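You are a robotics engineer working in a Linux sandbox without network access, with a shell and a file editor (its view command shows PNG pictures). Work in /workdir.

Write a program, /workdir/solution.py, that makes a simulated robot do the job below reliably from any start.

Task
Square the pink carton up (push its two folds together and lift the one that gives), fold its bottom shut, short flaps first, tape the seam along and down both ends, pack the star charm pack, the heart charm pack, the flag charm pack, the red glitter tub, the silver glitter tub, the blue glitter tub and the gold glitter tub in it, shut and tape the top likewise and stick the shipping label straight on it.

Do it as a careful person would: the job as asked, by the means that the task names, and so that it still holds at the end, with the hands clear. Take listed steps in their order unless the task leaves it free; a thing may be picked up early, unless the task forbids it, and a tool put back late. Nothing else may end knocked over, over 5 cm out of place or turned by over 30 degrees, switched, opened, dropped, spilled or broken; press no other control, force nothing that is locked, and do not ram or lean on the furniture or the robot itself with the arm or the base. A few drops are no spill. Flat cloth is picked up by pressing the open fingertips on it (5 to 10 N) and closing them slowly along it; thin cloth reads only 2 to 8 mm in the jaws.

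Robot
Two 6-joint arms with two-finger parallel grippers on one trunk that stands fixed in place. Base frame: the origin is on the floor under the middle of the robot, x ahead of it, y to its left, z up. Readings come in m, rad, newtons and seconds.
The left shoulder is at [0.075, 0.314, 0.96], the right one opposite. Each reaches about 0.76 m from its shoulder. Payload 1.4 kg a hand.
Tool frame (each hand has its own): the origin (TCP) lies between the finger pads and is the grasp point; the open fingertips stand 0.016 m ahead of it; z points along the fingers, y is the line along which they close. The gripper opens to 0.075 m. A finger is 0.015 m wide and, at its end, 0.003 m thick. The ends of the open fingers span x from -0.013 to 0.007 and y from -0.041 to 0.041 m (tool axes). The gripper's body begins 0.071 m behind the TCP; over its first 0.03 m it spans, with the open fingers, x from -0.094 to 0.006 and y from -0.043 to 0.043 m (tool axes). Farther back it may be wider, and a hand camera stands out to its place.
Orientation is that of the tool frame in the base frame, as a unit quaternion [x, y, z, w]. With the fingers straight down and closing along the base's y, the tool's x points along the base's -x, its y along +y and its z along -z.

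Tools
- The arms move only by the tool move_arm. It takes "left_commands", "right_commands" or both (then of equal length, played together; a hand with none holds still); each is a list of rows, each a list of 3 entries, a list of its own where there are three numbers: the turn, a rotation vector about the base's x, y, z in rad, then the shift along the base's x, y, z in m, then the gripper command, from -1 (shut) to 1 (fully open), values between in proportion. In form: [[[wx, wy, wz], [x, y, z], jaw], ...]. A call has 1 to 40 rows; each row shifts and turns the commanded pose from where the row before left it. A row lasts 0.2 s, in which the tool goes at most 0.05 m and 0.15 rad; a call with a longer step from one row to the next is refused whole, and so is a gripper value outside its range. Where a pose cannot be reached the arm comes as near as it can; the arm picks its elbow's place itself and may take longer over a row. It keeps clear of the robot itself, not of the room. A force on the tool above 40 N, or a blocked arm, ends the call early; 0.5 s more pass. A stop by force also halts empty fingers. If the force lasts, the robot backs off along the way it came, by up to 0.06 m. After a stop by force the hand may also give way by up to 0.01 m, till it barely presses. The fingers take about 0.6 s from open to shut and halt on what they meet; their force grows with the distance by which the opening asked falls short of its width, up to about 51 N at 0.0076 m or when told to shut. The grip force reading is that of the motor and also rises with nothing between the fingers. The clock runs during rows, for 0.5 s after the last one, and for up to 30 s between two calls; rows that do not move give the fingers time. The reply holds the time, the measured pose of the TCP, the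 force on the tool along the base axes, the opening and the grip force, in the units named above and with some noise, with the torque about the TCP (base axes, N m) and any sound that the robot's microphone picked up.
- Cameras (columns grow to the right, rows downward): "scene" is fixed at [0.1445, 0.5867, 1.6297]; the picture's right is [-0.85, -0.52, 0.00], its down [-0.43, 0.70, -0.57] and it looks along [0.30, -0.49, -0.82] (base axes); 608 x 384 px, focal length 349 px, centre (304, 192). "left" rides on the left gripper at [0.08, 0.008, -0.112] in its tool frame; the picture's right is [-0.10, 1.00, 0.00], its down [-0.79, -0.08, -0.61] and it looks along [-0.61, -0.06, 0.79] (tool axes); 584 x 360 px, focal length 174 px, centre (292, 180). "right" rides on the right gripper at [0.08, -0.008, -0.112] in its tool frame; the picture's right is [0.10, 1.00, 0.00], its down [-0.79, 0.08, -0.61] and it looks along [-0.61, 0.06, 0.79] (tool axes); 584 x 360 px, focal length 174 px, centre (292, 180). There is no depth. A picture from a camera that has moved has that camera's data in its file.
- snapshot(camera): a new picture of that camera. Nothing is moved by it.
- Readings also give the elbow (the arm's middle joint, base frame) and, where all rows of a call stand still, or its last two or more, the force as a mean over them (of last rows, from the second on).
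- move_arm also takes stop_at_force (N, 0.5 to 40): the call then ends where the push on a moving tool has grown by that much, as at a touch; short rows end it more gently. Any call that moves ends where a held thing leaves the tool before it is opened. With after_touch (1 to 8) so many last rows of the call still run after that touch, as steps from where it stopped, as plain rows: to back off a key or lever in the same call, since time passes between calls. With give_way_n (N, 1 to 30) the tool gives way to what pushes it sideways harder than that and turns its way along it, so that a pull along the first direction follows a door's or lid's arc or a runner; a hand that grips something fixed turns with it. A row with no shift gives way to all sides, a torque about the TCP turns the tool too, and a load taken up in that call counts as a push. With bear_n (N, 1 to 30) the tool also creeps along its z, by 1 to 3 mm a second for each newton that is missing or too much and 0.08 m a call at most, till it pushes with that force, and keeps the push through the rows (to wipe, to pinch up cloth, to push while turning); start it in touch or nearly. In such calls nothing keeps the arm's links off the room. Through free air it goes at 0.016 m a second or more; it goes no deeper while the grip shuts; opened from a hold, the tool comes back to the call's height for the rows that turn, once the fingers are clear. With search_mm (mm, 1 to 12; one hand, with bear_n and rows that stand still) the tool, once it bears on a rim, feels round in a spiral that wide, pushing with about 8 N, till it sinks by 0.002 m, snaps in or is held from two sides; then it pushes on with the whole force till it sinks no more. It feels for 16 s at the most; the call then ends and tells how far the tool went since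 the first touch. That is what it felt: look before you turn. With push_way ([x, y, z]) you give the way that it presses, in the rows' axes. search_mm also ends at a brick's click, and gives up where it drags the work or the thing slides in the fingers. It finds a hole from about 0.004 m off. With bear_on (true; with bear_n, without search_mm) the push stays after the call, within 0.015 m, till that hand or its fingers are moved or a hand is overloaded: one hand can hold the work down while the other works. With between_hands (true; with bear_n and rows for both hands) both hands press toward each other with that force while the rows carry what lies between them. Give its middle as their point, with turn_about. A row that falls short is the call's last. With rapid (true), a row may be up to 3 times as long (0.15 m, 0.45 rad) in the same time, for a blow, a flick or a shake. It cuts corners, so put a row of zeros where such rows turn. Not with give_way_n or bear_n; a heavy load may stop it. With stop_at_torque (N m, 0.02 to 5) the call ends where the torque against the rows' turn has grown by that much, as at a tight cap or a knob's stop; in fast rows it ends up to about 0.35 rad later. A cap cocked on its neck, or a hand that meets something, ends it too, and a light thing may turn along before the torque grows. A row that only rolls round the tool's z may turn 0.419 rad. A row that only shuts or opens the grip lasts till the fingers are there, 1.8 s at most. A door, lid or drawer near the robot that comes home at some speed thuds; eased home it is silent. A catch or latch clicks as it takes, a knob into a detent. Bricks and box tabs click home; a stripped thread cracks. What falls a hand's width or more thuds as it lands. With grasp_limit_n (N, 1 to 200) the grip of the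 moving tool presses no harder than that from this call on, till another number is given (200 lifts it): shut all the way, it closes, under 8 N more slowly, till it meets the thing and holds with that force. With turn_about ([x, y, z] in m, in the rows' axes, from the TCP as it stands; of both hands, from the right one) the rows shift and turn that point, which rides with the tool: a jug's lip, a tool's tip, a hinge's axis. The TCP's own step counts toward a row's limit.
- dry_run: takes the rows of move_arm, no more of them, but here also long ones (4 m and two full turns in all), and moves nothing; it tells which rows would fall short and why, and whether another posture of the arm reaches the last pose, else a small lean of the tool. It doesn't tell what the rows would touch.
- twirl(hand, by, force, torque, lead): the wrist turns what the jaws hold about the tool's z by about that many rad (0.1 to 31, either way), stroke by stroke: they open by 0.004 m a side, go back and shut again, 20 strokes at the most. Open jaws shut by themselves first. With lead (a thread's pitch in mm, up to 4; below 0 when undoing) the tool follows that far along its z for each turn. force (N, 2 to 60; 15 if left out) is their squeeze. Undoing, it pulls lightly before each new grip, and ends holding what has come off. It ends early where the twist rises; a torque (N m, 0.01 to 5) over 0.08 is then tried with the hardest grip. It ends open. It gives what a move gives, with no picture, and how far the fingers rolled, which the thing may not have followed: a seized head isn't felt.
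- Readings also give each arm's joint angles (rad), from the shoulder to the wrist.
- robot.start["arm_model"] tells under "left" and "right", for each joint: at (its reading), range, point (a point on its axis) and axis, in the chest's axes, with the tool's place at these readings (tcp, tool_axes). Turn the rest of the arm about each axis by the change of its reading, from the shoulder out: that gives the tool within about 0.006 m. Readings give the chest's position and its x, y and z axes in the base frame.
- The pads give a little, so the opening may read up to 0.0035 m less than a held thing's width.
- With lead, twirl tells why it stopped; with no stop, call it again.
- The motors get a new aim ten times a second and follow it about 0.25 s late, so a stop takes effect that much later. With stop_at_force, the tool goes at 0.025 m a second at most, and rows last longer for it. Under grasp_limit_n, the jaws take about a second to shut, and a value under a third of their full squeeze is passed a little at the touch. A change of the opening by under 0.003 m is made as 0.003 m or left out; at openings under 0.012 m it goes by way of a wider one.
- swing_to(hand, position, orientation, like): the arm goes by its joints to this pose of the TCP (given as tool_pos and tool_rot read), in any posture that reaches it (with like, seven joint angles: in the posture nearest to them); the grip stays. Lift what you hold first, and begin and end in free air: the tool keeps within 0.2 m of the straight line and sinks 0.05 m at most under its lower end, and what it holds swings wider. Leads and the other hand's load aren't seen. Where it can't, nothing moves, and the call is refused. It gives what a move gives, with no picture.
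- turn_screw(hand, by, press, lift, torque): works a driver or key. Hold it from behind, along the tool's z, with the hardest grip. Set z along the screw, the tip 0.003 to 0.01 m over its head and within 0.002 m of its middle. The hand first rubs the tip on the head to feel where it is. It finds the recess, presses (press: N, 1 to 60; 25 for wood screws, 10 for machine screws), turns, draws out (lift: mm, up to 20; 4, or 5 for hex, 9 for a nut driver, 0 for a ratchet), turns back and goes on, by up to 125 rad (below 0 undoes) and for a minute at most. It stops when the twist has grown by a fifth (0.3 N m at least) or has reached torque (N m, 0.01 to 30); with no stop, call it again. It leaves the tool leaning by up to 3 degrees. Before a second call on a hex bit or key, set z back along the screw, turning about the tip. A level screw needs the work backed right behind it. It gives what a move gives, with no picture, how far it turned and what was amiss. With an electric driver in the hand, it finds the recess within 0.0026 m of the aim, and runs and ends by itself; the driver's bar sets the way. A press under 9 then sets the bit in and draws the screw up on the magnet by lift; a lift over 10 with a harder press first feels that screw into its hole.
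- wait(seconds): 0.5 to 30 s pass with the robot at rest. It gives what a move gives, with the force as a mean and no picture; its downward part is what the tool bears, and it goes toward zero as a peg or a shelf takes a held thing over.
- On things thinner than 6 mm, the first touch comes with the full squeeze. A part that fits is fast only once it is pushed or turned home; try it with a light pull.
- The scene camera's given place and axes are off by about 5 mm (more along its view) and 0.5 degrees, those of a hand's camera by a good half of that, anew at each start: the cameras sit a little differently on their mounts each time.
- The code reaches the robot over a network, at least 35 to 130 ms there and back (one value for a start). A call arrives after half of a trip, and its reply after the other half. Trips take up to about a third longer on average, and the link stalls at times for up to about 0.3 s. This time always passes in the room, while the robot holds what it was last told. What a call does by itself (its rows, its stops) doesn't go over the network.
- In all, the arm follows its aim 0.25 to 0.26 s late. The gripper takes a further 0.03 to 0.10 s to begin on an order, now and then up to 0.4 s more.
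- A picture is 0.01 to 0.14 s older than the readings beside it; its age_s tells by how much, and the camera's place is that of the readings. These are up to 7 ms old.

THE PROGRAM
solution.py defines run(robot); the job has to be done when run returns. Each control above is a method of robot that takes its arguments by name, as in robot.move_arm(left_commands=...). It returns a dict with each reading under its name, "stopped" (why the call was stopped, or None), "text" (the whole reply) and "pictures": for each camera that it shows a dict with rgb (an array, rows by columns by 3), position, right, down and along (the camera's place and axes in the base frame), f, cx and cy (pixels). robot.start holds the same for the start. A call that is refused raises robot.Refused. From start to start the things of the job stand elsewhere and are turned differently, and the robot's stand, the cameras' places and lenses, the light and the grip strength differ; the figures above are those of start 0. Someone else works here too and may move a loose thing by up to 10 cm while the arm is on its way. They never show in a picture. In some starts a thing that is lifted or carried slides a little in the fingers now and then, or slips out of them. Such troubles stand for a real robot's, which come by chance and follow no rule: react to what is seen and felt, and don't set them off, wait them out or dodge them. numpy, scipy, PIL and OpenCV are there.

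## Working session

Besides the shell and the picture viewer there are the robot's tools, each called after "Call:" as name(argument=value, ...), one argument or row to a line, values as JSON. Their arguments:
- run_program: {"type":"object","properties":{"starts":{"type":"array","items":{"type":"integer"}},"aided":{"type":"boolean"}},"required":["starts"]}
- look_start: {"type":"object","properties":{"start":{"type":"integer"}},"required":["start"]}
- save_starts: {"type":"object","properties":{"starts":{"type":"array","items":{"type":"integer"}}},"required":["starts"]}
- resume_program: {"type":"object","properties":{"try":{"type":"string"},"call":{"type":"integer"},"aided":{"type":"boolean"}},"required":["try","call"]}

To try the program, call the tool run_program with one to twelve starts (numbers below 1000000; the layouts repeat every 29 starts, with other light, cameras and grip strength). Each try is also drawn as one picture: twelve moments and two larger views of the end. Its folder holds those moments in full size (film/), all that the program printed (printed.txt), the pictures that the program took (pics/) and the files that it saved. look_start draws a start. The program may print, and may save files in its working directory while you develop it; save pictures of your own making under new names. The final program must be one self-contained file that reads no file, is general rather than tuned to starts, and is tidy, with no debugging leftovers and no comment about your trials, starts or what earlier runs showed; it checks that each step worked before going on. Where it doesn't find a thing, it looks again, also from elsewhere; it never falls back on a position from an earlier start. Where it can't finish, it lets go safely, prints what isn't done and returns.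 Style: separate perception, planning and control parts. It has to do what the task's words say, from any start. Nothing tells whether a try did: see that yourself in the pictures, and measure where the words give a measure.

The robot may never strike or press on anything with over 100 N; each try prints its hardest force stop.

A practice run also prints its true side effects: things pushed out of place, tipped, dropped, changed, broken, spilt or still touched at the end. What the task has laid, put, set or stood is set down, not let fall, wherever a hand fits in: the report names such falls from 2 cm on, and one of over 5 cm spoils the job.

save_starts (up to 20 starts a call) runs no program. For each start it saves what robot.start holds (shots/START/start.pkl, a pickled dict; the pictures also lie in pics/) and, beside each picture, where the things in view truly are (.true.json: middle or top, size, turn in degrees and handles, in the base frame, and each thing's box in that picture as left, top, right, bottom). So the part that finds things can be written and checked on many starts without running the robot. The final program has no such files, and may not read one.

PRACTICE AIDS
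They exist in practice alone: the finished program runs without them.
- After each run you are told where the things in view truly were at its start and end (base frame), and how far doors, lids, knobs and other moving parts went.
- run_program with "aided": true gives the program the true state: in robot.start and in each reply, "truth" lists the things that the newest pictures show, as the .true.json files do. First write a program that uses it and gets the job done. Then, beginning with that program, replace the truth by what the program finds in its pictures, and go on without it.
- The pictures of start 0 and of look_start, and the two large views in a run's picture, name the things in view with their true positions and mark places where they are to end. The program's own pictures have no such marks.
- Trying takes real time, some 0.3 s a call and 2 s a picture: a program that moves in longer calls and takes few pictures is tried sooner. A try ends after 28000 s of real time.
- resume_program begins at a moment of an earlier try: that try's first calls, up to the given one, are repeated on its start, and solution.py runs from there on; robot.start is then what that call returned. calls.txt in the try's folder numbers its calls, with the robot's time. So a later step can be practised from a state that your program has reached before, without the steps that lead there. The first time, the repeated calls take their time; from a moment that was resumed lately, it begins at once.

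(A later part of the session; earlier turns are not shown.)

```bash
cd /workdir; cat prog/g_rig.py; cat dev.py
```

```text
from f_poses import *
from scipy.spatial.transform import Rotation

# ---------------------------------------------------------------------------------------------------------------------
# Control: the two soft arms, moved by true poses and by the forces they are to exert
# ---------------------------------------------------------------------------------------------------------------------

NO_PUSH = np.zeros(3)
OPEN, SHUT = 1.0, -1.0


class Trouble(Exception):
    """A step did not work."""


def expect(condition, complaint):
    if not condition:
        raise Trouble(complaint)


def read_pose(reply, hand):
    return frame(reply[hand + "_tool_pos"], Rotation.from_quat(reply[hand + "_tool_rot"]).as_matrix())


def jaw_for(opening):
    return float(np.clip(opening / 0.0375 - 1, -1, 1))


class Hand:
    """What one hand is told to do: its true pose (aim), its jaw and its push; `sent` is the pose the robot holds."""

    def __init__(self, bias, read, opening):
        self.arm, self.bias, self.trim = bias.arm, bias, np.zeros(6)
        self.aim, self.sent, self.jaw, self.push = bias.true(read), read, jaw_for(opening), NO_PUSH
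        self.lapsed, self.adrift = None, True
        self.carry()

    def carry(self, load=(), weight=0.0, balance=TIP, point=TIP):
        """Declares the spheres round a load, its weight, its centre of mass and the point that pushes."""
        self.load, self.weight, self.balance, self.point = load, weight, balance, point

    def effort(self, T, push):
        """The joint torques that bear the load and exert the push."""
        if not self.weight and not push.any():
            return np.zeros(6)
        q = self.arm.solve(T)[0]
        return self.arm.torques(q, self.point, push) + self.arm.torques(q, self.balance, self.weight * Z)

    def command(self, T, push):
        """The pose to send so that the soft, offset joints come to T under that effort."""
        return self.bias.read(T, self.trim + self.effort(T, push) * (1 / Arm.STIFFNESS + Arm.FLEX))

    def steps(self, rows):
        """The rows of move_arm that lead through the given absolute rows."""
        steps, self.lapsed = [], None
        for sent, self.jaw, self.aim, self.push in rows:
            distance, angle = gap(self.sent, sent)
            sent = blend(self.sent, sent, 1 / max(1, distance / 0.0499, angle / 0.1499))
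            steps.append([rotvec(sent[:3, :3] @ self.sent[:3, :3].T).tolist(),
                          (sent[:3, 3] - self.sent[:3, 3]).tolist(), float(self.jaw)])
            self.sent = sent
        return steps

    def states(self, legs):
        """The (pose, jaw, push) after each leg; a leg is a pose, a jaw value, a push or a tuple of these."""
        states = [(self.aim, self.jaw, self.push)]
        for leg in legs if isinstance(legs, list) else [legs]:
            parts = {np.ndim(part): part for part in (leg if isinstance(leg, tuple) else [leg])}
            pose, jaw, push = states[-1]
            states.append((parts.get(2, pose), parts.get(0, jaw), parts.get(1, NO_PUSH if 2 in parts else push)))
        return states


class Rig:
    """Moves the arms and takes pictures."""

    def __init__(self, robot, biases):
        self.robot, self.now, self.heard = robot, robot.start, ""
        self.hands = {name: Hand(biases[name], read_pose(self.now, name), self.opening(name)) for name in HANDS}

    def pose(self, name):
        hand = self.hands[name]
        return hand.bias.true(read_pose(self.now, name), -Arm.FLEX * hand.effort(hand.aim, hand.push))

    def aim(self, name):
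        return self.hands[name].aim

    def lag(self, name):
        return self.pose(name)[:3, 3] - self.aim(name)[:3, 3]

    def opening(self, name):
        return self.now[name + "_width"]

    def spheres(self, name, loaded=True):
        return spheres_at(name, self.aim(name), self.opening(name), self.hands[name].load if loaded else ())

    def set_biases(self, biases):
        for name, hand in self.hands.items():
            hand.aim, hand.bias = biases[name].true(hand.bias.read(hand.aim)), biases[name]

    def rows(self, plans, speed, turn):
        """Rows (sent pose, jaw, aim, push) for plans with equally many legs, which the hands run in step."""
        rows = {name: [] for name in plans}
        sent = {name: self.hands[name].sent for name in plans}
        for index in range(1, len(next(iter(plans.values())))):
            count, extra = 1, {}
            for name, states in plans.items():
                hand, (A, _, a), (B, _, b) = self.hands[name], states[index - 1], states[index]
                extra[name] = inv(hand.command(A, a)) @ sent[name]
                fine = [sent[name]] + [hand.command(blend(A, B, s), a + s * (b - a)) for s in (1 / 3, 2 / 3, 1)]
                distance, angle = 3 * np.max(list(map(gap, fine, fine[1:])), 0)
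                count = max(count, distance / 0.046, angle / 0.138, *(vec(*gap(A, B)) / vec(speed, turn) / 0.2))
            count = int(np.ceil(count - 1e-6))
            for name, states in plans.items():
                (A, _, a), (B, jaw, b) = states[index - 1], states[index]
                for s in np.arange(1, count + 1) / count:
                    T, push = blend(A, B, s), a + s * (b - a)
                    sent[name] = self.hands[name].command(T, push) @ blend(extra[name], np.eye(4), s)
                    rows[name].append((sent[name], jaw, T, push))
        return rows

    def move(self, legs, speed=0.23, turn=0.69, hold=0):
        """Runs the legs given for each hand, then `hold` rows at rest; raises Trouble if the robot ends them early."""
        plans = {name: self.hands[name].states(legs[name]) for name in legs}
        if len({len(states) for states in plans.values()}) == 1:
            rows = self.rows(plans, speed, turn)
        else:
            rows = {name: self.rows({name: states}, speed, turn)[name] for name, states in plans.items()}
        count = max(map(len, rows.values())) + hold
        self.play({name: own + own[-1:] * (count - len(own)) for name, own in rows.items()}, count)

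    def play(self, rows, count):
        first = 0
        while first < count:
            for name, hand in self.hands.items():
                if name not in rows and hand.lapsed is not None:
                    rows[name] = [hand.lapsed] * count
            commands = {name + "_commands": self.hands[name].steps(rows[name][first:first + 40]) for name in rows}
            self.now = self.robot.move_arm(**commands)
            self.heard += " " + str(self.now.get("heard", ""))
            why = self.now["stopped"] or next((key for key in self.now if "out of reach" in key), "")
            if not why:
                first += 40
                continue
            harmless = "left the tool" in why and not any(len(hand.load) for hand in self.hands.values())
            for name, hand in self.hands.items():
                if name not in rows:
                    hand.lapsed = (hand.sent, hand.jaw, hand.aim, hand.push)
                elif not harmless:
                    hand.aim, hand.push, hand.trim = self.pose(name), NO_PUSH, np.zeros(6)
                hand.sent, hand.adrift = read_pose(self.now, name), True
            if not harmless:
                raise Trouble("the arm was stopped: " + why)
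            row = re.search(r"row (\d+)", why)
            first = min(first + (int(row[1]) - 1 if row else 39), count - 1)

    def correct(self, *names, gain=0.8):
        """Leans the next commands against what the joints lag behind, up to a bounded effort."""
        for name in names:
            hand = self.hands[name]
            lag = hand.arm.solve(hand.aim)[0] - hand.arm.solve(self.pose(name))[0]
            hand.trim = np.clip(hand.trim + gain * lag, -Arm.EFFORT / Arm.STIFFNESS, Arm.EFFORT / Arm.STIFFNESS)

    def relax(self, *names):
        for name in names or HANDS:
            self.hands[name].trim = np.zeros(6)

    def slacken(self):
        """Gives up every push and aim: the hands are to stay where they are."""
        for name, hand in self.hands.items():
            hand.aim, hand.push, hand.trim, hand.lapsed = self.pose(name), NO_PUSH, np.zeros(6), None

    def track(self, legs, **pace):
        """Moves and then corrects the lag, so that a path of such moves is held under load."""
        self.move(legs, **pace)
        self.correct(*legs)

    def anchor(self, name):
        """In free air, makes the pose that the robot holds known again after a stop."""
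        hand = self.hands[name]
        if hand.adrift:
            sent = hand.command(hand.aim, NO_PUSH)
            try:
                self.now = self.robot.swing_to(hand=name, position=sent[:3, 3].tolist(),
                                               orientation=Rotation.from_matrix(sent[:3, :3]).as_quat().tolist())
            except self.robot.Refused:
                return
            hand.sent, hand.lapsed, hand.adrift = sent, None, bool(self.now["stopped"])

    def travel(self, goals, solids, jaw=None):
        """Takes one or both hands to poses in free air, round the solids and each other."""
        self.relax(*goals)
        legs = {}
        for name, goal in goals.items():
            hand, other = self.hands[name], OTHER[name]
            expect(hand.arm.solve(goal)[1] > 0, f"the {name} hand can't reach where it has to go")
            opening = self.opening(name) if jaw is None else (jaw + 1) * 0.0375
            obstacle = self.spheres(other) if other not in goals else None
            legs[name], _ = route(name, hand.aim, goal, solids, opening, hand.load, obstacle)
            if jaw is not None:
                legs[name][0] = (legs[name][0], jaw)
        self.move(legs, hold=1)
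        for name in goals:
            self.anchor(name)

    def snapshot(self, camera):
        return self.robot.snapshot(camera=camera)["pictures"][camera]
"""development harness: logging, checkpoints, resume"""
import sys,os,glob,pickle,time,traceback,json
sys.path.insert(0,'/workdir/prog')
from z_job import *
import z_job,h_eyes,d_finders
np.set_printoptions(precision=3,suppress=True,linewidth=220)
I=lambda v,k=1:'('+','.join(str(int(round(x*k))) for x in v)+')'
def startno(): return int(os.getcwd().split('start')[-1].split('_')[0])
class Proxy:
    def __init__(s,robot): s.r=robot; s.start=robot.start; s.Refused=robot.Refused; s.n=0; s.truth={}; s.fresh={}; s.note(robot.start); s.after=None
    def note(s,reply):
        for t in reply.get('truth') or []: s.truth[t['name']]=t; s.fresh[t['name']]=t
    def __getattr__(s,name):
        def call(**k):
            s.n+=1; reply=getattr(s.r,name)(**k)
            if name=='snapshot': s.note(reply)
            else:
                s.fresh={}
                ex={k:v for k,v in reply.items() if v and ('reach' in k or not k.startswith(('left','right','chest','time','text','truth','pictures','stops so far')))}
                if ex: print('      !',str(ex)[:170])
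            return reply
        return call
def told(T):
    o=[]
    for k,t in T.items():
        if k=='pink carton': o.append(f"C{I(t['centre'],1e3)} y{t['yaw']:.0f} t{t['tilt']}")
        elif k=='shipping label' and not(t['tilt']==0 and t['centre'][2]==0.815): o.append(f"L{I(t['centre'],1e3)} y{t['yaw']:.0f} t{t['tilt']}")
        elif 'carton' in k and abs(t.get('now',0))>2.5: o.append(''.join(w[0] for w in k.split()[2:])+f"={t['now']:.0f}")
    return ' '.join(sorted(o))
def carton_error(c,T):
    f=T.get('pink carton')
    if not f: return ''
    ws=[w.mean(0) for w in c.parts()[:2]]; e=min((w-f['centre'] for w in ws),key=np.linalg.norm)
    return f"err{I(e,1e3)} {wrap(c.yaw-f['yaw'],180):.1f}"
def show(c): return f"{I(c.place,1e3)} y{c.yaw:.0f} l{c.lean:.0f} f{I(c.flaps)}"
class Dev:
    def __init__(s,robot,verbose=(),peek=(),limit=1e9):
        s.limit=limit
        s.robot=Proxy(robot); s.verbose,s.peek=verbose,peek; s.step=''; s.done=[]; s.k=0; s.saved=[]
        state=None
        if robot.start['time']>0.5:
            for f in sorted(glob.glob(f'/workdir/runs/*_start{startno()}*/ck_*.pkl')):
                t=float(f.split('_')[-1][:-4])
                if abs(t-robot.start['time'])<0.4:
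                    c=pickle.load(open(f,'rb'))
                    if all(gap(c['read'][h],read_pose(robot.start,h))[0]<0.002 for h in HANDS): state=c
            if not state: raise SystemExit('no checkpoint')
            s.robot.start=dict(robot.start,pictures=state['pictures']); s.robot.n=state['n']; s.done=state['done']; s.robot.truth=state['truth']
        s.pictures={h:{k:v for k,v in p.items() if k!='rgb'} for h,p in s.robot.start['pictures'].items()}
        s.job=job=Job(s.robot)
        if state:
            job.rig.hands=state['hands']; job.eyes.optics=state['optics']; job.eyes.scene=state['scene']
            for name,d in state['own'].items(): (job if name=='job' else getattr(job,name)).__dict__.update(d)
        s.hook()
    def log(s,tag):
        rig=s.job.rig; t=f"[{rig.now['time']:.0f}] {tag}"
        for h in s.moved:
            t+=f" {h[0]}{I(rig.pose(h)[:3,3],1e3)} e{I(rig.lag(h),1e3)} F{I(rig.now[h+'_contact_force'])} w{rig.opening(h)*1e3:.0f}"
        g=s.robot.fresh.get('blue tape gun'); H=s.job.gunner.held
        if g and H is not None:
            G=rig.pose('right')@inv(H); t+=f" G{I(G[:3,3]-g['centre'],1e3)} R{I(apply(inv(s.job.eyes.scene.carton.frame())@G,Gun.ROLLER),1e3)}"
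            import gt; Gt=gt.true_gun(g,G)[0]; t+=f" dG{I(gt.delta(G,Gt)[1])} Rt{I(apply(inv(s.job.eyes.scene.carton.frame())@Gt,Gun.ROLLER),1e3)}"
        print(t,'|',told(s.robot.fresh),flush=True)
    def hook(s):
        rig,eyes=s.job.rig,s.job.eyes; move,view=rig.move,eyes.view
        def init(e,why):
            Exception.__init__(e,why); print(f'\n## TROUBLE call {s.robot.n} t={rig.now["time"]:.0f} {s.step}:',why[:120],[f'{f.name}:{f.lineno}' for f in traceback.extract_stack() if '/prog/' in f.filename][1:6],flush=True)
        Trouble.__init__=init
        def match(names): return any(n in s.step for n in names)
        def moved(legs,**k):
            fr=sys._getframe(1); name=fr.f_code.co_name
            if name=='track': fr=fr.f_back
            while fr.f_code.co_name in ('<lambda>','go_on','press','glide','roll'): fr=fr.f_back
            tag=f'{fr.f_code.co_name}:{fr.f_lineno}'; s.moved=list(legs)
            try: move(legs,**k)
            finally:
                if name!='travel' and match(s.peek):
                    for c in ('scene','left','right')[:3 if 'label on' in s.step else 1]: s.robot.snapshot(camera=c)
                if name!='travel' and match(s.verbose): s.log(tag)
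        rig.move=moved
        def viewed(camera,*a):
            v=view(camera,*a); s.k+=1
            if s.step!='find the things' or os.path.exists('/workdir/KEEP_SURVEY'):
                w=copy.copy(v); w.rgb=np.uint8(v.rgb.clip(0,255)); w.clear=np.uint8(v.clear); w.truth=dict(s.robot.fresh); w.step=s.step; w.index=s.k; v.index=s.k
                pickle.dump(w,open(f'v{s.k:03d}.pkl','wb'))
            return v
        eyes.view=viewed
        ids=lambda V:[getattr(v,'index',0) for v in V]
        def fc(views,guess,*a):
            c,fit=d_finders.fit_carton(views,guess,*a); pickle.dump((guess,a,c),open(f'fit{ids(views)[0]:03d}.pkl','wb'))
            print(f"   carton {ids(views)} {show(c)} a{fit.agreement:.2f} n{fit.count} {carton_error(c,s.robot.fresh)} | {told(s.robot.fresh)}"); return c,fit
        def ft(views,kind,*a,**k):
            th,sc=d_finders.find_thing(views,kind,*a,**k); t=s.robot.fresh.get(kind.name)
            print(f"   {kind.name} {ids(views)[:3]} {I(th.place,1e3)} s{sc:.2f}",t and f"err{I(th.place-t['centre'][:2],1e3)} {wrap(th.yaw-t['yaw'],90) if kind.symmetry else 0:.0f} z{t['centre'][2]} t{t.get('tilt')}"); return th,sc
        def fg(view,guess):
            G=d_finders.gun_near(view,guess); t=s.robot.fresh.get('blue tape gun')
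            print(f"   gun {ids([view])}",G is not None and f"{I(G[:3,3],1e3)} y{bearing(G[:,0]):.0f} d{I((inv(guess)@G)[:3,3],1e3)}",t and G is not None and f"err{I(G[:3,3]-t['centre'],1e3)} {wrap(bearing(G[:,0])-t['yaw']):.1f}"); return G
        def fh(view,guess):
            import gt
            G=d_finders.gun_in_hand(view,guess); t=s.robot.fresh.get('blue tape gun')
            print(f"   in hand {ids([view])}",G is not None and f"d{I((inv(guess)@G)[:3,3],1e3)}{I(np.degrees(rotvec((inv(guess)@G)[:3,:3])))}",t and G is not None and f"roller err{I(G[:3,:3].T@(apply(G,Gun.ROLLER)-apply(gt.true_gun(t,G)[0],Gun.ROLLER)),1e3)}"); return G
        def fa(views,c,side):
            a=d_finders.flap_angle(views,c,side); print(f'     {side}={a:.0f}',end=''); return a
        for m in list(sys.modules.values()):
            if getattr(m,'__file__',None) and '/prog/' in m.__file__ and os.path.basename(m.__file__)>='h':
                m.fit_carton,m.find_thing,m.gun_near,m.gun_in_hand,m.flap_angle=fc,ft,fg,fh,fa
    def checkpoint(s):
        job=s.job; job.rig.now=s.robot.wait(seconds=0.5); t=job.rig.now['time']
        plain=lambda o:{k:v for k,v in o.__dict__.items() if not isinstance(v,(Rig,Eyes,Worker)) and not callable(v) and k!='troubles'}
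        own={k:plain(v) for k,v in job.__dict__.items() if isinstance(v,Worker)}; own['job']=plain(job)
        pickle.dump(dict(n=s.robot.n,done=s.done,hands=job.rig.hands,optics=job.eyes.optics,scene=job.eyes.scene,own=own,pictures=s.pictures,truth=s.robot.truth,
                         read={h:read_pose(job.rig.now,h) for h in HANDS}),open(f'ck_{len(s.done):02d}_{t:.2f}.pkl','wb'))
        print(f'\n== {len(s.done)} {s.step}: t={t:.1f} call {s.robot.n}',flush=True)
    def run(s,last=None,steps=None):
        try:
            for words,step in steps or s.job.steps():
                if words in s.done: continue
                s.step=words
                if s.job.rig.now['time']>s.limit: print('## OUT OF TIME'); break
                s.job.persist(step) if hasattr(s.job,'persist') else step()
                s.done.append(words); s.checkpoint()
                if last and last in words: break
        except Trouble as e: print('TROUBLE',s.step,':',e,'@',[f'{f.name}:{f.lineno}' for f in traceback.extract_tb(e.__traceback__)][1:5]); s.robot.snapshot(camera='scene'); print(told(s.robot.fresh))
        except Exception: traceback.print_exc(file=sys.stdout)
        if not last and not steps:
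            s.step='withdraw'
            try: s.job.withdraw(len(s.done)<len(s.job.steps()))
            except Exception: traceback.print_exc(file=sys.stdout)
        print(' '*2600+'.')
```

```bash
cd /workdir; cat prog/f_poses.py
```

```text
from e_routes import *

# ---------------------------------------------------------------------------------------------------------------------
# Planning: where the hands look from, and where things are put
# ---------------------------------------------------------------------------------------------------------------------

REST = {hand: frame((0.3, 0.42 * SIDE[hand], 0.98), pointing(0, 20)) for hand in HANDS}
# Joint values that show the flat carton under widely different turns of each wrist joint.
CALIBRATION = {"left": [(0.72, -0.03, 2.58, -0.67, 1.26, -1.58), (0.38, -0.25, 2.28, 0.17, 0.86, -0.66),
                        (0.14, 0.72, 1.28, 1.02, 0.6, 0.34), (1.02, 0.94, 1.03, 0.26, 1.57, 1.59),
                        (0.5, 0.13, 2.58, -0.6, 1.26, 1.69), (1.03, 0.69, 0.9, 1.17, 2.18, 0.06),
                        (1.14, 1.27, 0.67, 0.06, 2.15, -0.92)],
               "right": [(-0.32, 0.02, 2.58, -0.75, 1.69, -1.56), (-0.66, 0.07, 2.07, 0.48, 1.0, -0.82),
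                         (-0.91, 0.63, 1.66, 0.93, 0.44, -0.46), (-0.12, 0.66, 1.41, 1.22, 1.03, 0.39),
                         (1.06, 0.61, 1.61, 0.93, 2.56, -0.74), (0.86, 0.36, 1.88, 0.77, 2.56, 1.1),
                         (0.6, 0.0, 2.57, -0.64, 1.84, 1.56)]}
OVER_GOODS = [frame((x, 0.12, z), pointing(0, pitch)) for x, z, pitch in ((0.32, 0.92, 0), (0.46, 0.92, 12), (0.56, 0.93, 26))]
OVER_GUN = [frame((x, -0.56, 0.95), pointing(-20, pitch)) for x, pitch in ((0.36, 8), (0.5, 24))]
UNSURVEYED = FURNITURE + [Solid(frame(), (0.2, -1, 0), (1, 1, 0.83)), Solid(frame(), (0.6, -0.6, 0), (1, 0.1, 1.05))]
HOVER = 0.07 * Z
BRUSHING = -0.6
ACROSS, PACKING, SLANT = -85.0, -78.0, -40.0


@dataclass
class Scene:
    """What is known of the table. `goods` holds what stands on it; `gun` is None while it is in the hand.

    `becoming` holds the other shapes that the carton may have while it is being worked on.
    """

    carton: Carton
    goods: dict
    gun: np.ndarray
    label: Thing
    front: float
    clutter: list
    side: float = 0.28
    packed: tuple = ()
    becoming: tuple = ()

    def solids(self, *without):
        """All obstacles but the named ones."""
        named = {"table": [TABLE_TOP], "carton": [self.carton.solid()], "gun": [] if self.gun is None else Gun.solids(self.gun)}
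        named.update((kind, [thing.solid()]) for kind, thing in self.goods.items())
        return STAND + self.clutter + [solid for name in named if name not in without for solid in named[name]]

    def bench(self):
        """The place, within reach of both hands, at which the carton is worked on."""
        return vec(np.clip(self.front + 0.17, 0.445, 0.5), -0.165)

    def handover(self):
        """The place beside the carton at which the left hand sets goods down for the right one."""
        return vec(max(0.38, self.front + 0.06), 0.085)

    def working_room(self):
        """What the carton sweeps as it is turned round and over."""
        return [Solid(upright(self.bench(), 0), (-x, -y, 0), (x, y, 0.2)) for x, y in ((0.15, 0.13), (0.09, 0.165))]

    def missing(self):
        return [kind for kind in GOODS if kind not in self.goods and kind not in self.packed]


def room(hand, *poses):
    return min(ARMS[hand].solve(T)[1] for T in poses)


def spheres_at(hand, T, opening, load=()):
    return balls(hand, ARMS[hand].solve(T)[0], opening, load)


def swept(hand, poses, opening):
    """Boxes round those parts of a hand that come down among the things on the table."""
    low = [ball for T in poses for ball in spheres_at(hand, T, opening) if ball[2] - ball[3] < TABLE + 0.075]
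    return [Solid(frame(ball[:3]), -ball[3] - vec(0, 0, 0.012), (ball[3], ball[3], 0.1)) for ball in low]


def merit(hand, poses, solids, opening, enough=0.012):
    """How comfortable poses are: 1 when they are well within reach and clear of the solids, under 0 when they are not.

    Down to BRUSHING, only the generous wrapping of the hand is in the way, not the hand itself.
    """
    reach = room(hand, *poses) / 0.25 - 0.2
    if reach < 0:
        return reach - 10
    free = min(clearance(spheres_at(hand, T, opening), solids) for T in poses) / enough + 0.4
    return min(reach, 1) * min(free, 1) if free > 0 else free


def eye(target, distance, R):
    """The pose in which a hand's camera sees a point from a distance, clear of its own fingers."""
    return frame(np.asarray(target) - R @ (vec(0.08, 0, -0.112) + distance * vec(-sin(12), 0, cos(12))), R)


def vantage(hand, carton, solids):
    """A pose from which a hand sees the whole carton from its own side."""
    target = np.vstack(carton.parts()).mean(0)
    options = [eye(target, distance, pointing(-SIDE[hand] * yaw, pitch))
               for distance in (0.38, 0.42, 0.34) for pitch in (35, 45, 25) for yaw in (60, 50, 70, 40)]
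    return max(options, key=lambda T: merit(hand, [T], solids, 0.075, 0.06))


def over_carton(hand, carton, solids):
    """A pose from which a hand sees the floor of the open carton."""
    options = [eye(vec(*carton.place, TABLE), distance, pointing(-SIDE[hand] * yaw, pitch))
               for distance in (0.38, 0.35) for pitch in (5, 12, 20) for yaw in (12, 40, 70)]
    return max(options, key=lambda T: merit(hand, [T], solids, 0.075))


def retreat(hand, T, top):
    """Poses that take a hand back from where it works, and up to a height if it reaches that."""
    back = shifted(backed(T, 0.025), 0.015 * Z)
    rise = np.clip(top - back[2, 3], 0.03, 0.2)
    options = [shifted(backed(back, farther), share * rise * Z) for share in (1, 0.6, 0.3) for farther in (0, 0.04)]
    return [pose for pose in (back, next((pose for pose in options if room(hand, pose) > 0.05), back)) if room(hand, pose) > 0] or [T]


def opening_for(thing):
    return min(2 * thing.kind.half + 0.024, 0.075)


def hover(T):
    """Above a grasp, and for a slanting one somewhat nearer."""
    return shifted(T, HOVER - 0.02 * T[:3, 2] * [1, 1, 0])


def comfort(hand, thing, T, solids):
    return merit(hand, [T, hover(T)], solids, opening_for(thing))


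def best_grasp(hand, thing, solids):
    """The most comfortable way to take a thing from above by two opposite sides, and its merit.

    Far things are taken with the hand slanting, nearer than by their middle, and if need be a little askew.
    """
    yaws = sorted(wrap(thing.yaw + np.arange(0, 360, thing.kind.symmetry or 15)), key=lambda yaw: abs(yaw + 25 * SIDE[hand]))
    best = -np.inf, None
    for pitch, askew, worth in ((12, 0, 1), (0, 0, 1), (24, 0, 1), (-15, 0, 1), (36, 0, 0.95), (44, 0, 0.9), (50, 0, 0.8),
                                (50, 12, 0.5), (50, -12, 0.5)):
        short = (thing.kind.half - 0.016) * (pitch > 45)
        for yaw in yaws:
            if best[0] < worth:
                T = upright(thing.place, yaw + askew) @ frame((-short, 0, 0.0225), pointing(0, pitch))
                value = comfort(hand, thing, T, solids)
                best = max(best, (min(value, value * worth), T), key=lambda option: option[0])
    return best[::-1]


def best_release(hand, thing, grasp, places, solids, fits):
    """Where among the places a thing held in a grasp is best set down: the thing as it then stands, and the pose."""
    held, best = inv(upright(thing.place, thing.yaw)) @ grasp, (0.0, None, None)
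    for rank, place in enumerate(places):
        worth = 1 - 0.5 * rank / len(places)
        for turn in (0, 15, -15, 30, -30, 45, -45, 60, -60):
            there, T = Thing(thing.kind, place, thing.yaw + turn), upright(place, thing.yaw + turn) @ held
            if best[0] < worth and (value := worth * comfort(hand, there, T, solids)) > best[0]:
                best = max(best, (value * fits(there), there, T), key=lambda option: option[0])
    return best[1:]


def stowing_grasp(thing, solids):
    """The best grasp in which the right hand leans over a thing nearly as it has to inside the carton, and its merit."""
    best = -np.inf, None
    for slack, worth in ((0, 1), (6, 0.8), (-6, 0.8), (11, 0.5), (-11, 0.5)):
        for yaw in thing.yaw + np.arange(0, 360, thing.kind.symmetry or 15):
            if best[0] < worth:
                T = upright(thing.place, yaw) @ frame(Stowage.grip(thing.kind) * Z, pointing(0, slack - Stowage.SLOTS[thing.kind][3]))
                value = comfort("right", thing, T, solids)
                best = max(best, (min(value, value * worth), T), key=lambda option: option[0])
    return best[::-1]


def access(thing, scene):
    """The merit with which a thing can be taken once the carton stands open for packing."""
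    solids = STAND + scene.clutter + [Carton(scene.bench(), PACKING, floored=True).folded(near=-27, far=-27).solid()]
    value = best_grasp("left", thing, solids)[1]
    return value if value > 0.3 else max(value, stowing_grasp(thing, solids)[1])


def footprint(thing):
    return np.array([[*thing.place, TABLE + 0.02, thing.kind.half * (1.3 if thing.kind.symmetry else 1)]])


def free_places(thing, scene, wanted, keep_out):
    """Places on the table with room round them, from the nearest to the one wanted on."""
    places = grid((scene.front + 0.06, -0.1), (scene.front + 0.37, scene.side - 0.045), TABLE + 0.02, 0.015).reshape(-1, 3)
    size = footprint(thing)[0, 3]
    free = np.min([solid.distance(places) for solid in scene.solids("table", thing.kind)], 0) - size
    allowed = np.min([solid.distance(places) for solid in keep_out], 0) > size + 0.008
    cost = np.linalg.norm(places[:, :2] - wanted, axis=1) + 10 * (0.03 - free).clip(0)
    return [places[k, :2] for k in np.argsort(cost) if allowed[k] and free[k] > 0.01][:80]


def gun_grip(way):
    """The tool in the gun's frame: for carrying with a given pitch, or for taping with the camera over the roll."""
    return frame(Gun.GRIP, pointing(180, -28) if way == "taping" else pointing(0, way))


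def gun_merit(G, way, scene):
    T = G @ gun_grip(way)
    return merit("right", [T, hover(T)], scene.solids("table", "gun"), 0.06)


def gun_berth(scene, way, taping, keep_out):
    """A place to which the gun can be carried in a grip, out of the way, and if asked for, be taken up for taping."""
    solids, best = scene.solids("table", "gun") + keep_out, (0.1, None)
    dispenser = Solid(upright((scene.front + 0.27, scene.gun[1, 3] - 0.15), 0), (0, -1, 0), (1, 0, 0.1))
    for x, y, yaw in itertools.product(np.arange(0.03, 0.2, 0.02), np.arange(-0.8, -0.42, 0.02), range(-10, 60, 5)):
        G = upright((scene.front + x, y), yaw, Gun.HEIGHT) @ frame(-Gun.GRIP * [1, 1, 0])
        if room("right", G @ gun_grip("taping" if taping else way)) > 0.2:
            value = min(clearance(Gun.spheres(G), solids + [dispenser]) / 0.03, 1 - 0.3 * gap(G, scene.gun)[0])
            if value > best[0]:
                value *= min(gun_merit(G, grip, scene) for grip in (way, "taping")[:1 + taping])
                best = (value, G) if value > best[0] else best
    return best[1]


# ---------------------------------------------------------------------------------------------------------------------
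# Planning: the hands on the carton
# ---------------------------------------------------------------------------------------------------------------------


def fingertip(p, R, at=(0.0, 0.0)):
    """The pose that brings a point of the fingertips' end to p."""
    return frame(p, R) @ frame(-TIP - vec(*at, 0))


def touching(p, normal, R):
    """The pose in which the shut fingertips touch a surface at p."""
    return fingertip(p - min((TIP_CORNERS - TIP) @ R.T @ normal) * normal, R)


class Folds:
    """Poses at the two folds of the lying carton, by y and z across it; the right fingers cradle theirs as it rises."""

    LEFT, RIGHT, CRADLE, ARM = LONG / 2 + 0.002, -LONG / 2 - SHORT - 0.002, 0.05, SHORT + 0.002

    def __init__(self, carton):
        self.frame = upright(carton.place, carton.yaw + 90)
        self.across, self.hinge = self.frame[:3, 1], vec(-LONG / 2, 0.003)
        self.x, self.pitch, self.ease = np.interp(carton.place[0], [0.35, 0.5], [0.03, -0.02]), 20.0, 0.0
        while self.pitch < 40 and room("left", shifted(self.left(), HOVER)) < 0.25:
            self.pitch += 2
        while self.ease < 1.2 and room("right", shifted(self.right(), HOVER), self.lifting(60)[0]) < 0.12:
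            self.ease += 0.1

    def left(self):
        """The left fingertip on the table beside its fold."""
        return self.frame @ fingertip((self.x, self.LEFT + 0.01, 0), pointing(15, self.pitch, -38), (0.007, -0.003))

    def right(self, y=RIGHT - 0.012, z=0.005, angle=0.0):
        """The corner of the right hand's lower finger at a point: to begin with, as high as the notch in the fold."""
        risen = ramp(angle, 25, 75)
        R = pointing((12 - 8 * self.ease) * (1 - risen), 25 + 2 * self.ease - 10 * risen * (1 - self.ease), self.roll(angle))
        return self.frame @ fingertip((self.x, y, z), R, (-0.008, -self.CRADLE / 2))

    def roll(self, angle):
        return np.interp(angle, [20, 60, 90, 145], vec(35, 45, 45, 20) - self.ease * vec(9, 7, 0, 0))

    def room(self):
        """What the two hands take up beside the folds."""
        return swept("left", [self.left(), shifted(self.left(), 0.02 * self.across)], 0) + \
            swept("right", [self.right(), shifted(self.right(), -0.02 * self.across)], self.CRADLE)

    def feel(self, T):
        """Takes the place of the hinge from the pose in which the right finger touches its fold."""
        fold = apply(inv(self.frame) @ T, TIP + [-0.008, -self.CRADLE / 2, 0])[1:]
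        self.hinge = fold + self.ARM * vec(cos(2), -sin(2))

    def lifting(self, angle, out=0.0):
        """The right hand's pose and push when its wall stands at an angle to the table."""
        fold = self.hinge + self.ARM * vec(-cos(angle), sin(angle))
        risen, roll = ramp(angle, 25, 75), self.roll(angle)
        depth = risen * self.CRADLE / 2 / np.tan(np.radians(max(angle, 90) / 2)) - out
        p = fold + depth * vec(sin(roll), -cos(roll)) - ramp(angle, 60, 90) * self.CRADLE / 2 * vec(cos(roll), sin(roll))
        way = unit(vec(0, *(self.hinge + [LONG, 0] - fold)) if angle <= 100 else vec(0, 0.3, -1))
        return self.right(*p, angle), self.frame[:3, :3] @ way * np.interp(angle, [12, 30, 60, 100, 110], [20, 10, 4, 4, 6])


FLAP_GRIP = frame((-0.055, 0, 0), axes(X, y=-Z))


def upper_flap_grip(carton):
    """Poses in which the right hand takes the near flap of the lying carton's upper wall and bends it up."""
    edge = apply(carton.flap("left"), (0, 0, FLAP))
    R = rot(Z, carton.yaw + 90) @ rot(Y, 50) @ FLAP_GRIP[:3, :3]
    around = frame(edge + 0.018 * R[:, 2] - 0.02 * R[:, 1], R)
    return backed(around, 0.06), around, frame(edge + 0.02 * R[:, 2] + rot(Z, carton.yaw + 90) @ vec(0.012, 0, 0.05), R)


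def standing_grip(carton, flare, inward, rise):
    """The hand on that same flap, now the standing carton's right one."""
    hinge = carton.frame() @ frame((0, inward - SHORT / 2 - BOARD / 2, 0.003 + rise))
    return hinge @ frame(R=rot(Z, -90) @ rot(Y, 90 + flare)) @ FLAP_GRIP


def partway(carton, goal, s):
    return replace(carton, place=carton.place + s * (goal.place - carton.place), yaw=carton.yaw + s * (goal.yaw - carton.yaw))


def apart(carton, other):
    return np.linalg.norm(carton.place - other.place) > 0.01 or abs(carton.yaw - other.yaw) > 3


def squaring_place(scene):
    """The flat carton, slid as little as gives the hands room at its folds and at its near flap."""
    usual = replace(scene.carton, place=vec(max(0.43, scene.front + 0.15), -0.2), yaw=-90.0)
    for share, margin in ((0, 0.0), (0.5, 0.015), (0.75, 0.015)):
        carton = partway(scene.carton, usual, share)
        left = spheres_at("left", Folds(carton).left(), 0)
        right = np.vstack([spheres_at("right", T, 0.075) for T in upper_flap_grip(replace(carton, lean=6.0))])
        if min(clearance(left, STAND + scene.clutter), clearance(right, STAND) - 0.02) > margin:
            return carton
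    return usual


def sliding(carton, hand, height=0.0):
    """A hand's shut fingertips on the flat carton, toward its own side."""
    def pose(pitch, height):
        point = apply(upright(carton.place, carton.yaw + 90), (-0.015, 0.145 * SIDE[hand] - SHORT / 2, 2 * BOARD + height))
        return touching(point, Z, pointing(-40 * SIDE[hand], pitch))

    return pose(least_pitch(hand, lambda pitch: pose(pitch, 0.06), 20 if hand == "left" else 5), height)


def hinge_axes(carton, side):
    """A wall's outward normal, and the direction along it that leads away from the robot."""
    F = carton.flap(side, 0)
    return F[:3, 1], F[:3, 0] * np.sign(F[0, 0])


def on_flap(carton, side, angle, R, reach, along, out=0.0):
    """The shut fingertips on a flap's outer face, so far from its hinge and so far along it."""
    F = carton.flap(side, angle)
    return touching(apply(F, (0, BOARD / 2 + out, reach)) + along * hinge_axes(carton, side)[1], F[:3, 1], R)


def ramping(carton, side, angle, out=0.0):
    """The sloping flank of the right hand's shut fingers on the edge of a short flap: it bears down on it steeply."""
    normal, along = hinge_axes(carton, side)
    R = axes(-Z + 0.36 * (along + normal), x=normal - 0.25 * along * (side == "near"))
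    F, flank = carton.flap(side, angle), R @ vec(-sin(43), 0, -cos(43))
    up = flank / np.linalg.norm(flank - (flank @ along) * along) if flank @ F[:3, 1] < 0 else F[:3, 2]
    lift = BOARD / 2 + out + max(0, -0.015 * R[:, 0] @ F[:3, 1])
    return fingertip(apply(F, (0, lift, FLAP - 0.001)) - 0.011 * up, R, (-0.008, 0))


def overbending(carton, hand, angle, out=0.0):
    """A hand's shut fingertips on the short flap at its own side; the hand leans further where it has far to reach."""
    side, lean, forward, offset = ("near", 0.65, 0.53, 0.025) if hand == "left" else ("far", 0.47, 0.32, 0.01)
    normal, along = hinge_axes(carton, side)
    skew = 0.3 if hand == "left" else 0.55 * ramp(angle, 85, 10) * carton.floored
    for ease in np.arange(0, 0.5, 0.02):
        R = axes(-Z - (lean + ease * ramp(angle, 130, 70)) * normal + (forward + ease) * along, x=normal - skew * along)
        T = on_flap(carton, side, angle, R, 0.065, offset, out)
        if room(hand, T) > 0.25:
            break
    return T


def between_flaps(carton, height, across=-0.025, lean=22):
    """The right hand's fingertips in the gap between the short flaps, opening toward them."""
    return carton.frame() @ fingertip((0, across, height), axes(vec(0, sin(lean), -cos(lean)), x=-Y))


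def flap_grip(carton, angle, off=0.0):
    """The left hand gripping the long flap at its side by the near end."""
    F, along = carton.flap("left", angle), carton.frame()[:3, 0]
    z = sin(66) * along - cos(66) * F[:3, 2]
    return frame(apply(F, (0.05 + off) * Z) - (0.088 + 0.3 * off) * along, axes(z, x=-along))


def flap_push(carton, side, angle, rest):
    """The force that holds a long flap at an angle against the spring of its crease."""
    return -carton.flap(side, angle)[:3, 1] * np.clip(0.17 * (angle - rest), 0, 0.06 * max(angle, 0) + 1.2)


def least_pitch(hand, pose, lowest, enough=0.22):
    """The least pitch, from the lowest on, at which a hand has room in pose(pitch)."""
    return next((pitch for pitch in np.arange(lowest, lowest + 24, 1.5) if room(hand, pose(pitch)) > enough), lowest + 24)


def pressing(carton, side, angle, out=0.0):
    """A hand's shut fingertips on the long flap at its own side."""
    def pose(pitch):
        R = pointing(carton.yaw - 25, pitch) if side == "left" else pointing(carton.yaw + 15, pitch, np.interp(angle, [0, 90], [42, 35]))
        return on_flap(carton, side, angle, R, np.interp(angle, [40, 90], [0.063, 0.055]), -0.02, out)

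    return pose(least_pitch(side, pose, np.interp(angle, [35, 90], [52, 40]) if side == "left" else 20))


def astride(carton, angle, height=0.0):
    """The left hand's pose and opening when its fingertips bear on both long flaps near their near ends."""
    span = SHORT + BOARD * (1 + cos(angle))
    opening = min(0.075, span - 2 * 0.057 * sin(angle))
    reach = min(FLAP, (span - opening) / 2 / sin(angle))

    def pose(pitch):
        return carton.frame() @ fingertip((-0.075, 0, reach * cos(angle) + BOARD / 2 + height), pointing(-8, pitch), (0.007, 0))

    return pose(least_pitch("left", pose, 37)), opening


def steadying(carton, height=0.0):
    """The left hand's shut fingertips on the shut end, beside the tape's way."""
    def pose(pitch):
        return carton.frame() @ touching(vec(-0.025, 0.055, BOARD / 2 + height), Z, pointing(-43, pitch, 0, -47))

    return pose(least_pitch("left", pose, 47))


class Seam:
    """The roller's way up the far wall, along the seam and down the near wall.

    A station is (along, height, the gun's tilt, the slope of the surface), in the carton's frame. `felt` tells for
    each of the three faces how much farther out than it was seen the roller has met it.
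    """

    END, TOP, TAIL = LONG / 2 + BOARD + 0.01, BOARD / 2 + 0.01, -0.056
    READY, START, RISE = (END + 0.045, 0.0, 74, 90), (END, TAIL, 76, 90), [(END, -0.028, 74, 90), (END, -0.006, 72, 90)]
    CREST, ONSET = [(END - 0.003, TOP - 0.005, 71, 45), (END - 0.02, TOP, 70, 0)], [(0.07, TOP, 70, 0), (0.04, TOP, 68, 0)]
    RUN = [(0.0, TOP, 58, 0), (-0.04, TOP, 47, 0), (-0.075, TOP, 39, 0), (-0.106, TOP, 36, 0)]
    BRINK, BEYOND, UNDER = (0.004 - END, TOP, 36, 0), (-END, TOP - 0.003, 36, -90), (-END, -0.009, 36, -90)
    FALL = [(-END, -0.03, 38, -90), (-END, TAIL, 40, -90)]
    CUT = [(-END, TAIL, 50, -90), (-END, TAIL, 58, -90), (-END, TAIL, 65, -90), (-END, TAIL, 72, -90)]

    def __init__(self, carton):
        self.frame, self.felt = carton.frame(), {90: 0.0, 0: 0.0, -90: 0.0}

    def normal(self, station):
        return self.frame[:3, :3] @ vec(sin(station[3]), 0, cos(station[3]))

    def gun(self, station, out=0.0):
        along, height, tilt, _ = station
        roller = along + (self.felt[90] if along > 0 else -self.felt[-90]), 0, height + self.felt[0]
        return shifted(self.frame @ frame(roller, rot(Y, tilt) @ rot(X, 90)) @ frame(-Gun.ROLLER), out * self.normal(station))

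    def within_reach(self):
        return room("right", *(self.gun(station) @ gun_grip("taping") for station in (self.READY, self.START, *self.CREST))) > 0.12

    def miss(self, station, G):
        """How far the roller of a gun is from a station."""
        return apply(G, Gun.ROLLER) - apply(self.gun(station), Gun.ROLLER)

    def feel(self, station, G):
        """Shifts the way to where the roller has met a face, unless that is too far off to be the carton."""
        miss = self.miss(station, G) @ self.normal(station)
        if station[3] in self.felt and abs(self.felt[station[3]] + miss) < 0.025:
            self.felt[station[3]] += miss


class Pinch:
    """Both hands' shut fingertips on opposite walls of the carton that stands bottom up: on its sides or on its ends.

    On the ends the tips lie on with their whole edge, whose friction is enough to tilt the lifted carton.
    """

    CARRIED = 46.0

    def __init__(self, ends):
        self.ends = ends
        self.normals = {hand: SIDE[hand] * (-X if ends else Y) for hand in HANDS}
        middle, half = (vec(0, -0.004, -0.038), LONG / 2) if ends else (vec(-0.055, 0, -0.02), SHORT / 2)
        self.middle, self.half = middle, half + BOARD

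    def facing(self, hand, yaw, tilt):
        if self.ends:
            lean = 42 if hand == "left" else np.interp(yaw, [-85, -55], [38, 27])
            return pointing(yaw + 90, np.interp(tilt, [0, self.CARRIED, 90], [58, 58 - self.CARRIED, 28]), -SIDE[hand] * lean)
        if hand == "left":
            return pointing(yaw, 55, np.interp(yaw, [-58, -20], [-17, -38]), -45)
        return pointing(yaw, np.interp(yaw, [-58, -20], [-10, 25]), 32, 20)

    def poses(self, carton, out=0.0, tilt=0.0, lift=0.0):
        """The hands' poses and outward normals, with the carton tilted away from the robot on its farther lower edge."""
        edge = frame((0, SHORT / 2 + BOARD, -carton.depth()))
        F = shifted(carton.frame() @ edge @ frame(R=rot(X, -tilt)) @ inv(edge), lift * Z)
        return {hand: (touching(apply(F, self.middle + (self.half + out) * normal), F[:3, :3] @ normal,
                                self.facing(hand, carton.yaw, tilt)), F[:3, :3] @ normal) for hand, normal in self.normals.items()}


def flaring(carton, hand, angle, off=0.0):
    """A hand's shut fingertips on the inner face of the short flap at its own side, and the push that bends it out."""
    side = "near" if hand == "left" else "far"

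    def pose(pitch, F):
        point = apply(F, (0, -BOARD / 2 - off, 0.06)) - 0.01 * hinge_axes(carton, side)[1]
        return touching(point, -F[:3, 1], pointing(carton.yaw + 90 - 25 * (hand == "left"), pitch))

    pitch = least_pitch(hand, lambda pitch: shifted(pose(pitch, carton.flap(side, 15)), 0.045 * Z), 27 if hand == "left" else 15)
    F = carton.flap(side, angle)
    return pose(pitch, F), F[:3, 1] * (0 if off else 1 - 0.06 * angle)


class Stowage:
    """How the goods lie in the carton, in one layer, and how the right hand gets them there between the walls.

    A slot is (x, y, yaw, the hand's lean along the carton, its lean across it), in the carton's frame.
    """

    SLOTS = dict(zip(GOODS, [(-0.067, 0.034, -10, 22, 14), (0.068, 0.031, 12, 18, 14), (0.001, 0.033, 12, 5, 14),
                             (-0.083, -0.023, 0, 22, 0), (0.083, -0.023, 0, 22, 0), (-0.034, -0.022, 0, 15, 0),
                             (0.034, -0.021, 0, 8, 2)]))
    FLOOR = 2 * BOARD

    @staticmethod
    def grip(kind):
        return 0.025 if kind.symmetry else 0.029

    @classmethod
    def way(cls, carton, kind):
        """Poses from above the flaps down to where the thing is let go."""
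        x, y, yaw, lean, roll = cls.SLOTS[kind]
        stations = ((0.8 * x, 0, 0.19), 14), ((0.85 * x, 0.3 * y, 0.09), max(roll, 5)), ((x, 0.9 * y, 0.045), roll), ((x, y, 0.006), roll)
        floor = upright(carton.place, carton.yaw, TABLE + cls.FLOOR + cls.grip(kind))
        return [floor @ frame(p, rot(Z, yaw) @ rot(X, across) @ pointing(180 * (x > 0), -lean)) for p, across in stations]


class Sticker:
    """The label in the left fingers, which pinch its free end, askew if the carton or the reach asks for that.

    Poses are given in the frame of the label as it lies on the feeder, or as it is to lie beside the carton's seam.
    """

    def __init__(self, scene):
        self.feeder = upright(scene.label.place, wrap(scene.label.yaw, 180), TABLE + LABEL.height)
        solids = [solid for solid in scene.solids() if solid.distance(self.feeder[:3, 3]) > 0.01]
        self.merit = -np.inf
        for askew, dip in itertools.product((-15, -30, -45, -60), (16, 22, 28)):
            T = self.feeder @ self.pinch(dip, askew=askew)
            value = merit("left", [T, backed(T, 0.04)], solids, 0.03)
            if value > self.merit + 0.05:
                self.merit, self.askew, self.dip = value, askew, dip

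    @staticmethod
    def place(carton):
        return carton.frame() @ frame((-0.005, 0.037, BOARD / 2))

    def pinch(self, dip, forward=0.0, up=0.0, askew=None):
        R = rot(Y, dip) @ pointing(self.askew if askew is None else askew, 90, 0, 90)
        return fingertip((forward - 0.034, 0, up), R)

    def peeling(self):
        return [self.feeder @ self.pinch(*at) for at in ((self.dip + 6, 0.001, 0.018), (32, 0.006, 0.045), (32, 0.006, 0.085))]

    def laying(self, carton):
        """From above the carton down to where the far part of the label lies on it."""
        return [self.place(carton) @ self.pinch(*at) for at in ((28, 0.009, 0.085), (28, 0.009, 0.045), (24, 0.004, 0.022), (22, 0.001, 0.009))]

    @classmethod
    def pinning(cls, carton, height=0.0):
        """The right hand's shut fingertips on the label's far half."""
        def pose(pitch, height):
            return cls.place(carton) @ touching(vec(0.018, 0, height), Z, pointing(70, pitch))

        return pose(least_pitch("right", lambda pitch: pose(pitch, 0.09), 22), height)

    @classmethod
    def stroking(cls, carton, along, height=0.0):
        """The left hand's fingertips side by side on the label."""
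        def pose(pitch, along, height):
            return cls.place(carton) @ fingertip((along, 0, height), pointing(0, pitch), (0.007, 0))

        return pose(least_pitch("left", lambda pitch: pose(pitch, 0.04, 0.03), 37), along, height)

    @staticmethod
    def anchoring(carton, height=0.0):
        """The right hand's shut fingertips on the other flap, where they keep the carton from being dragged along."""
        return carton.frame() @ touching(vec(0.0, -0.045, BOARD / 2 + height), Z, pointing(15, 15, 32))
```

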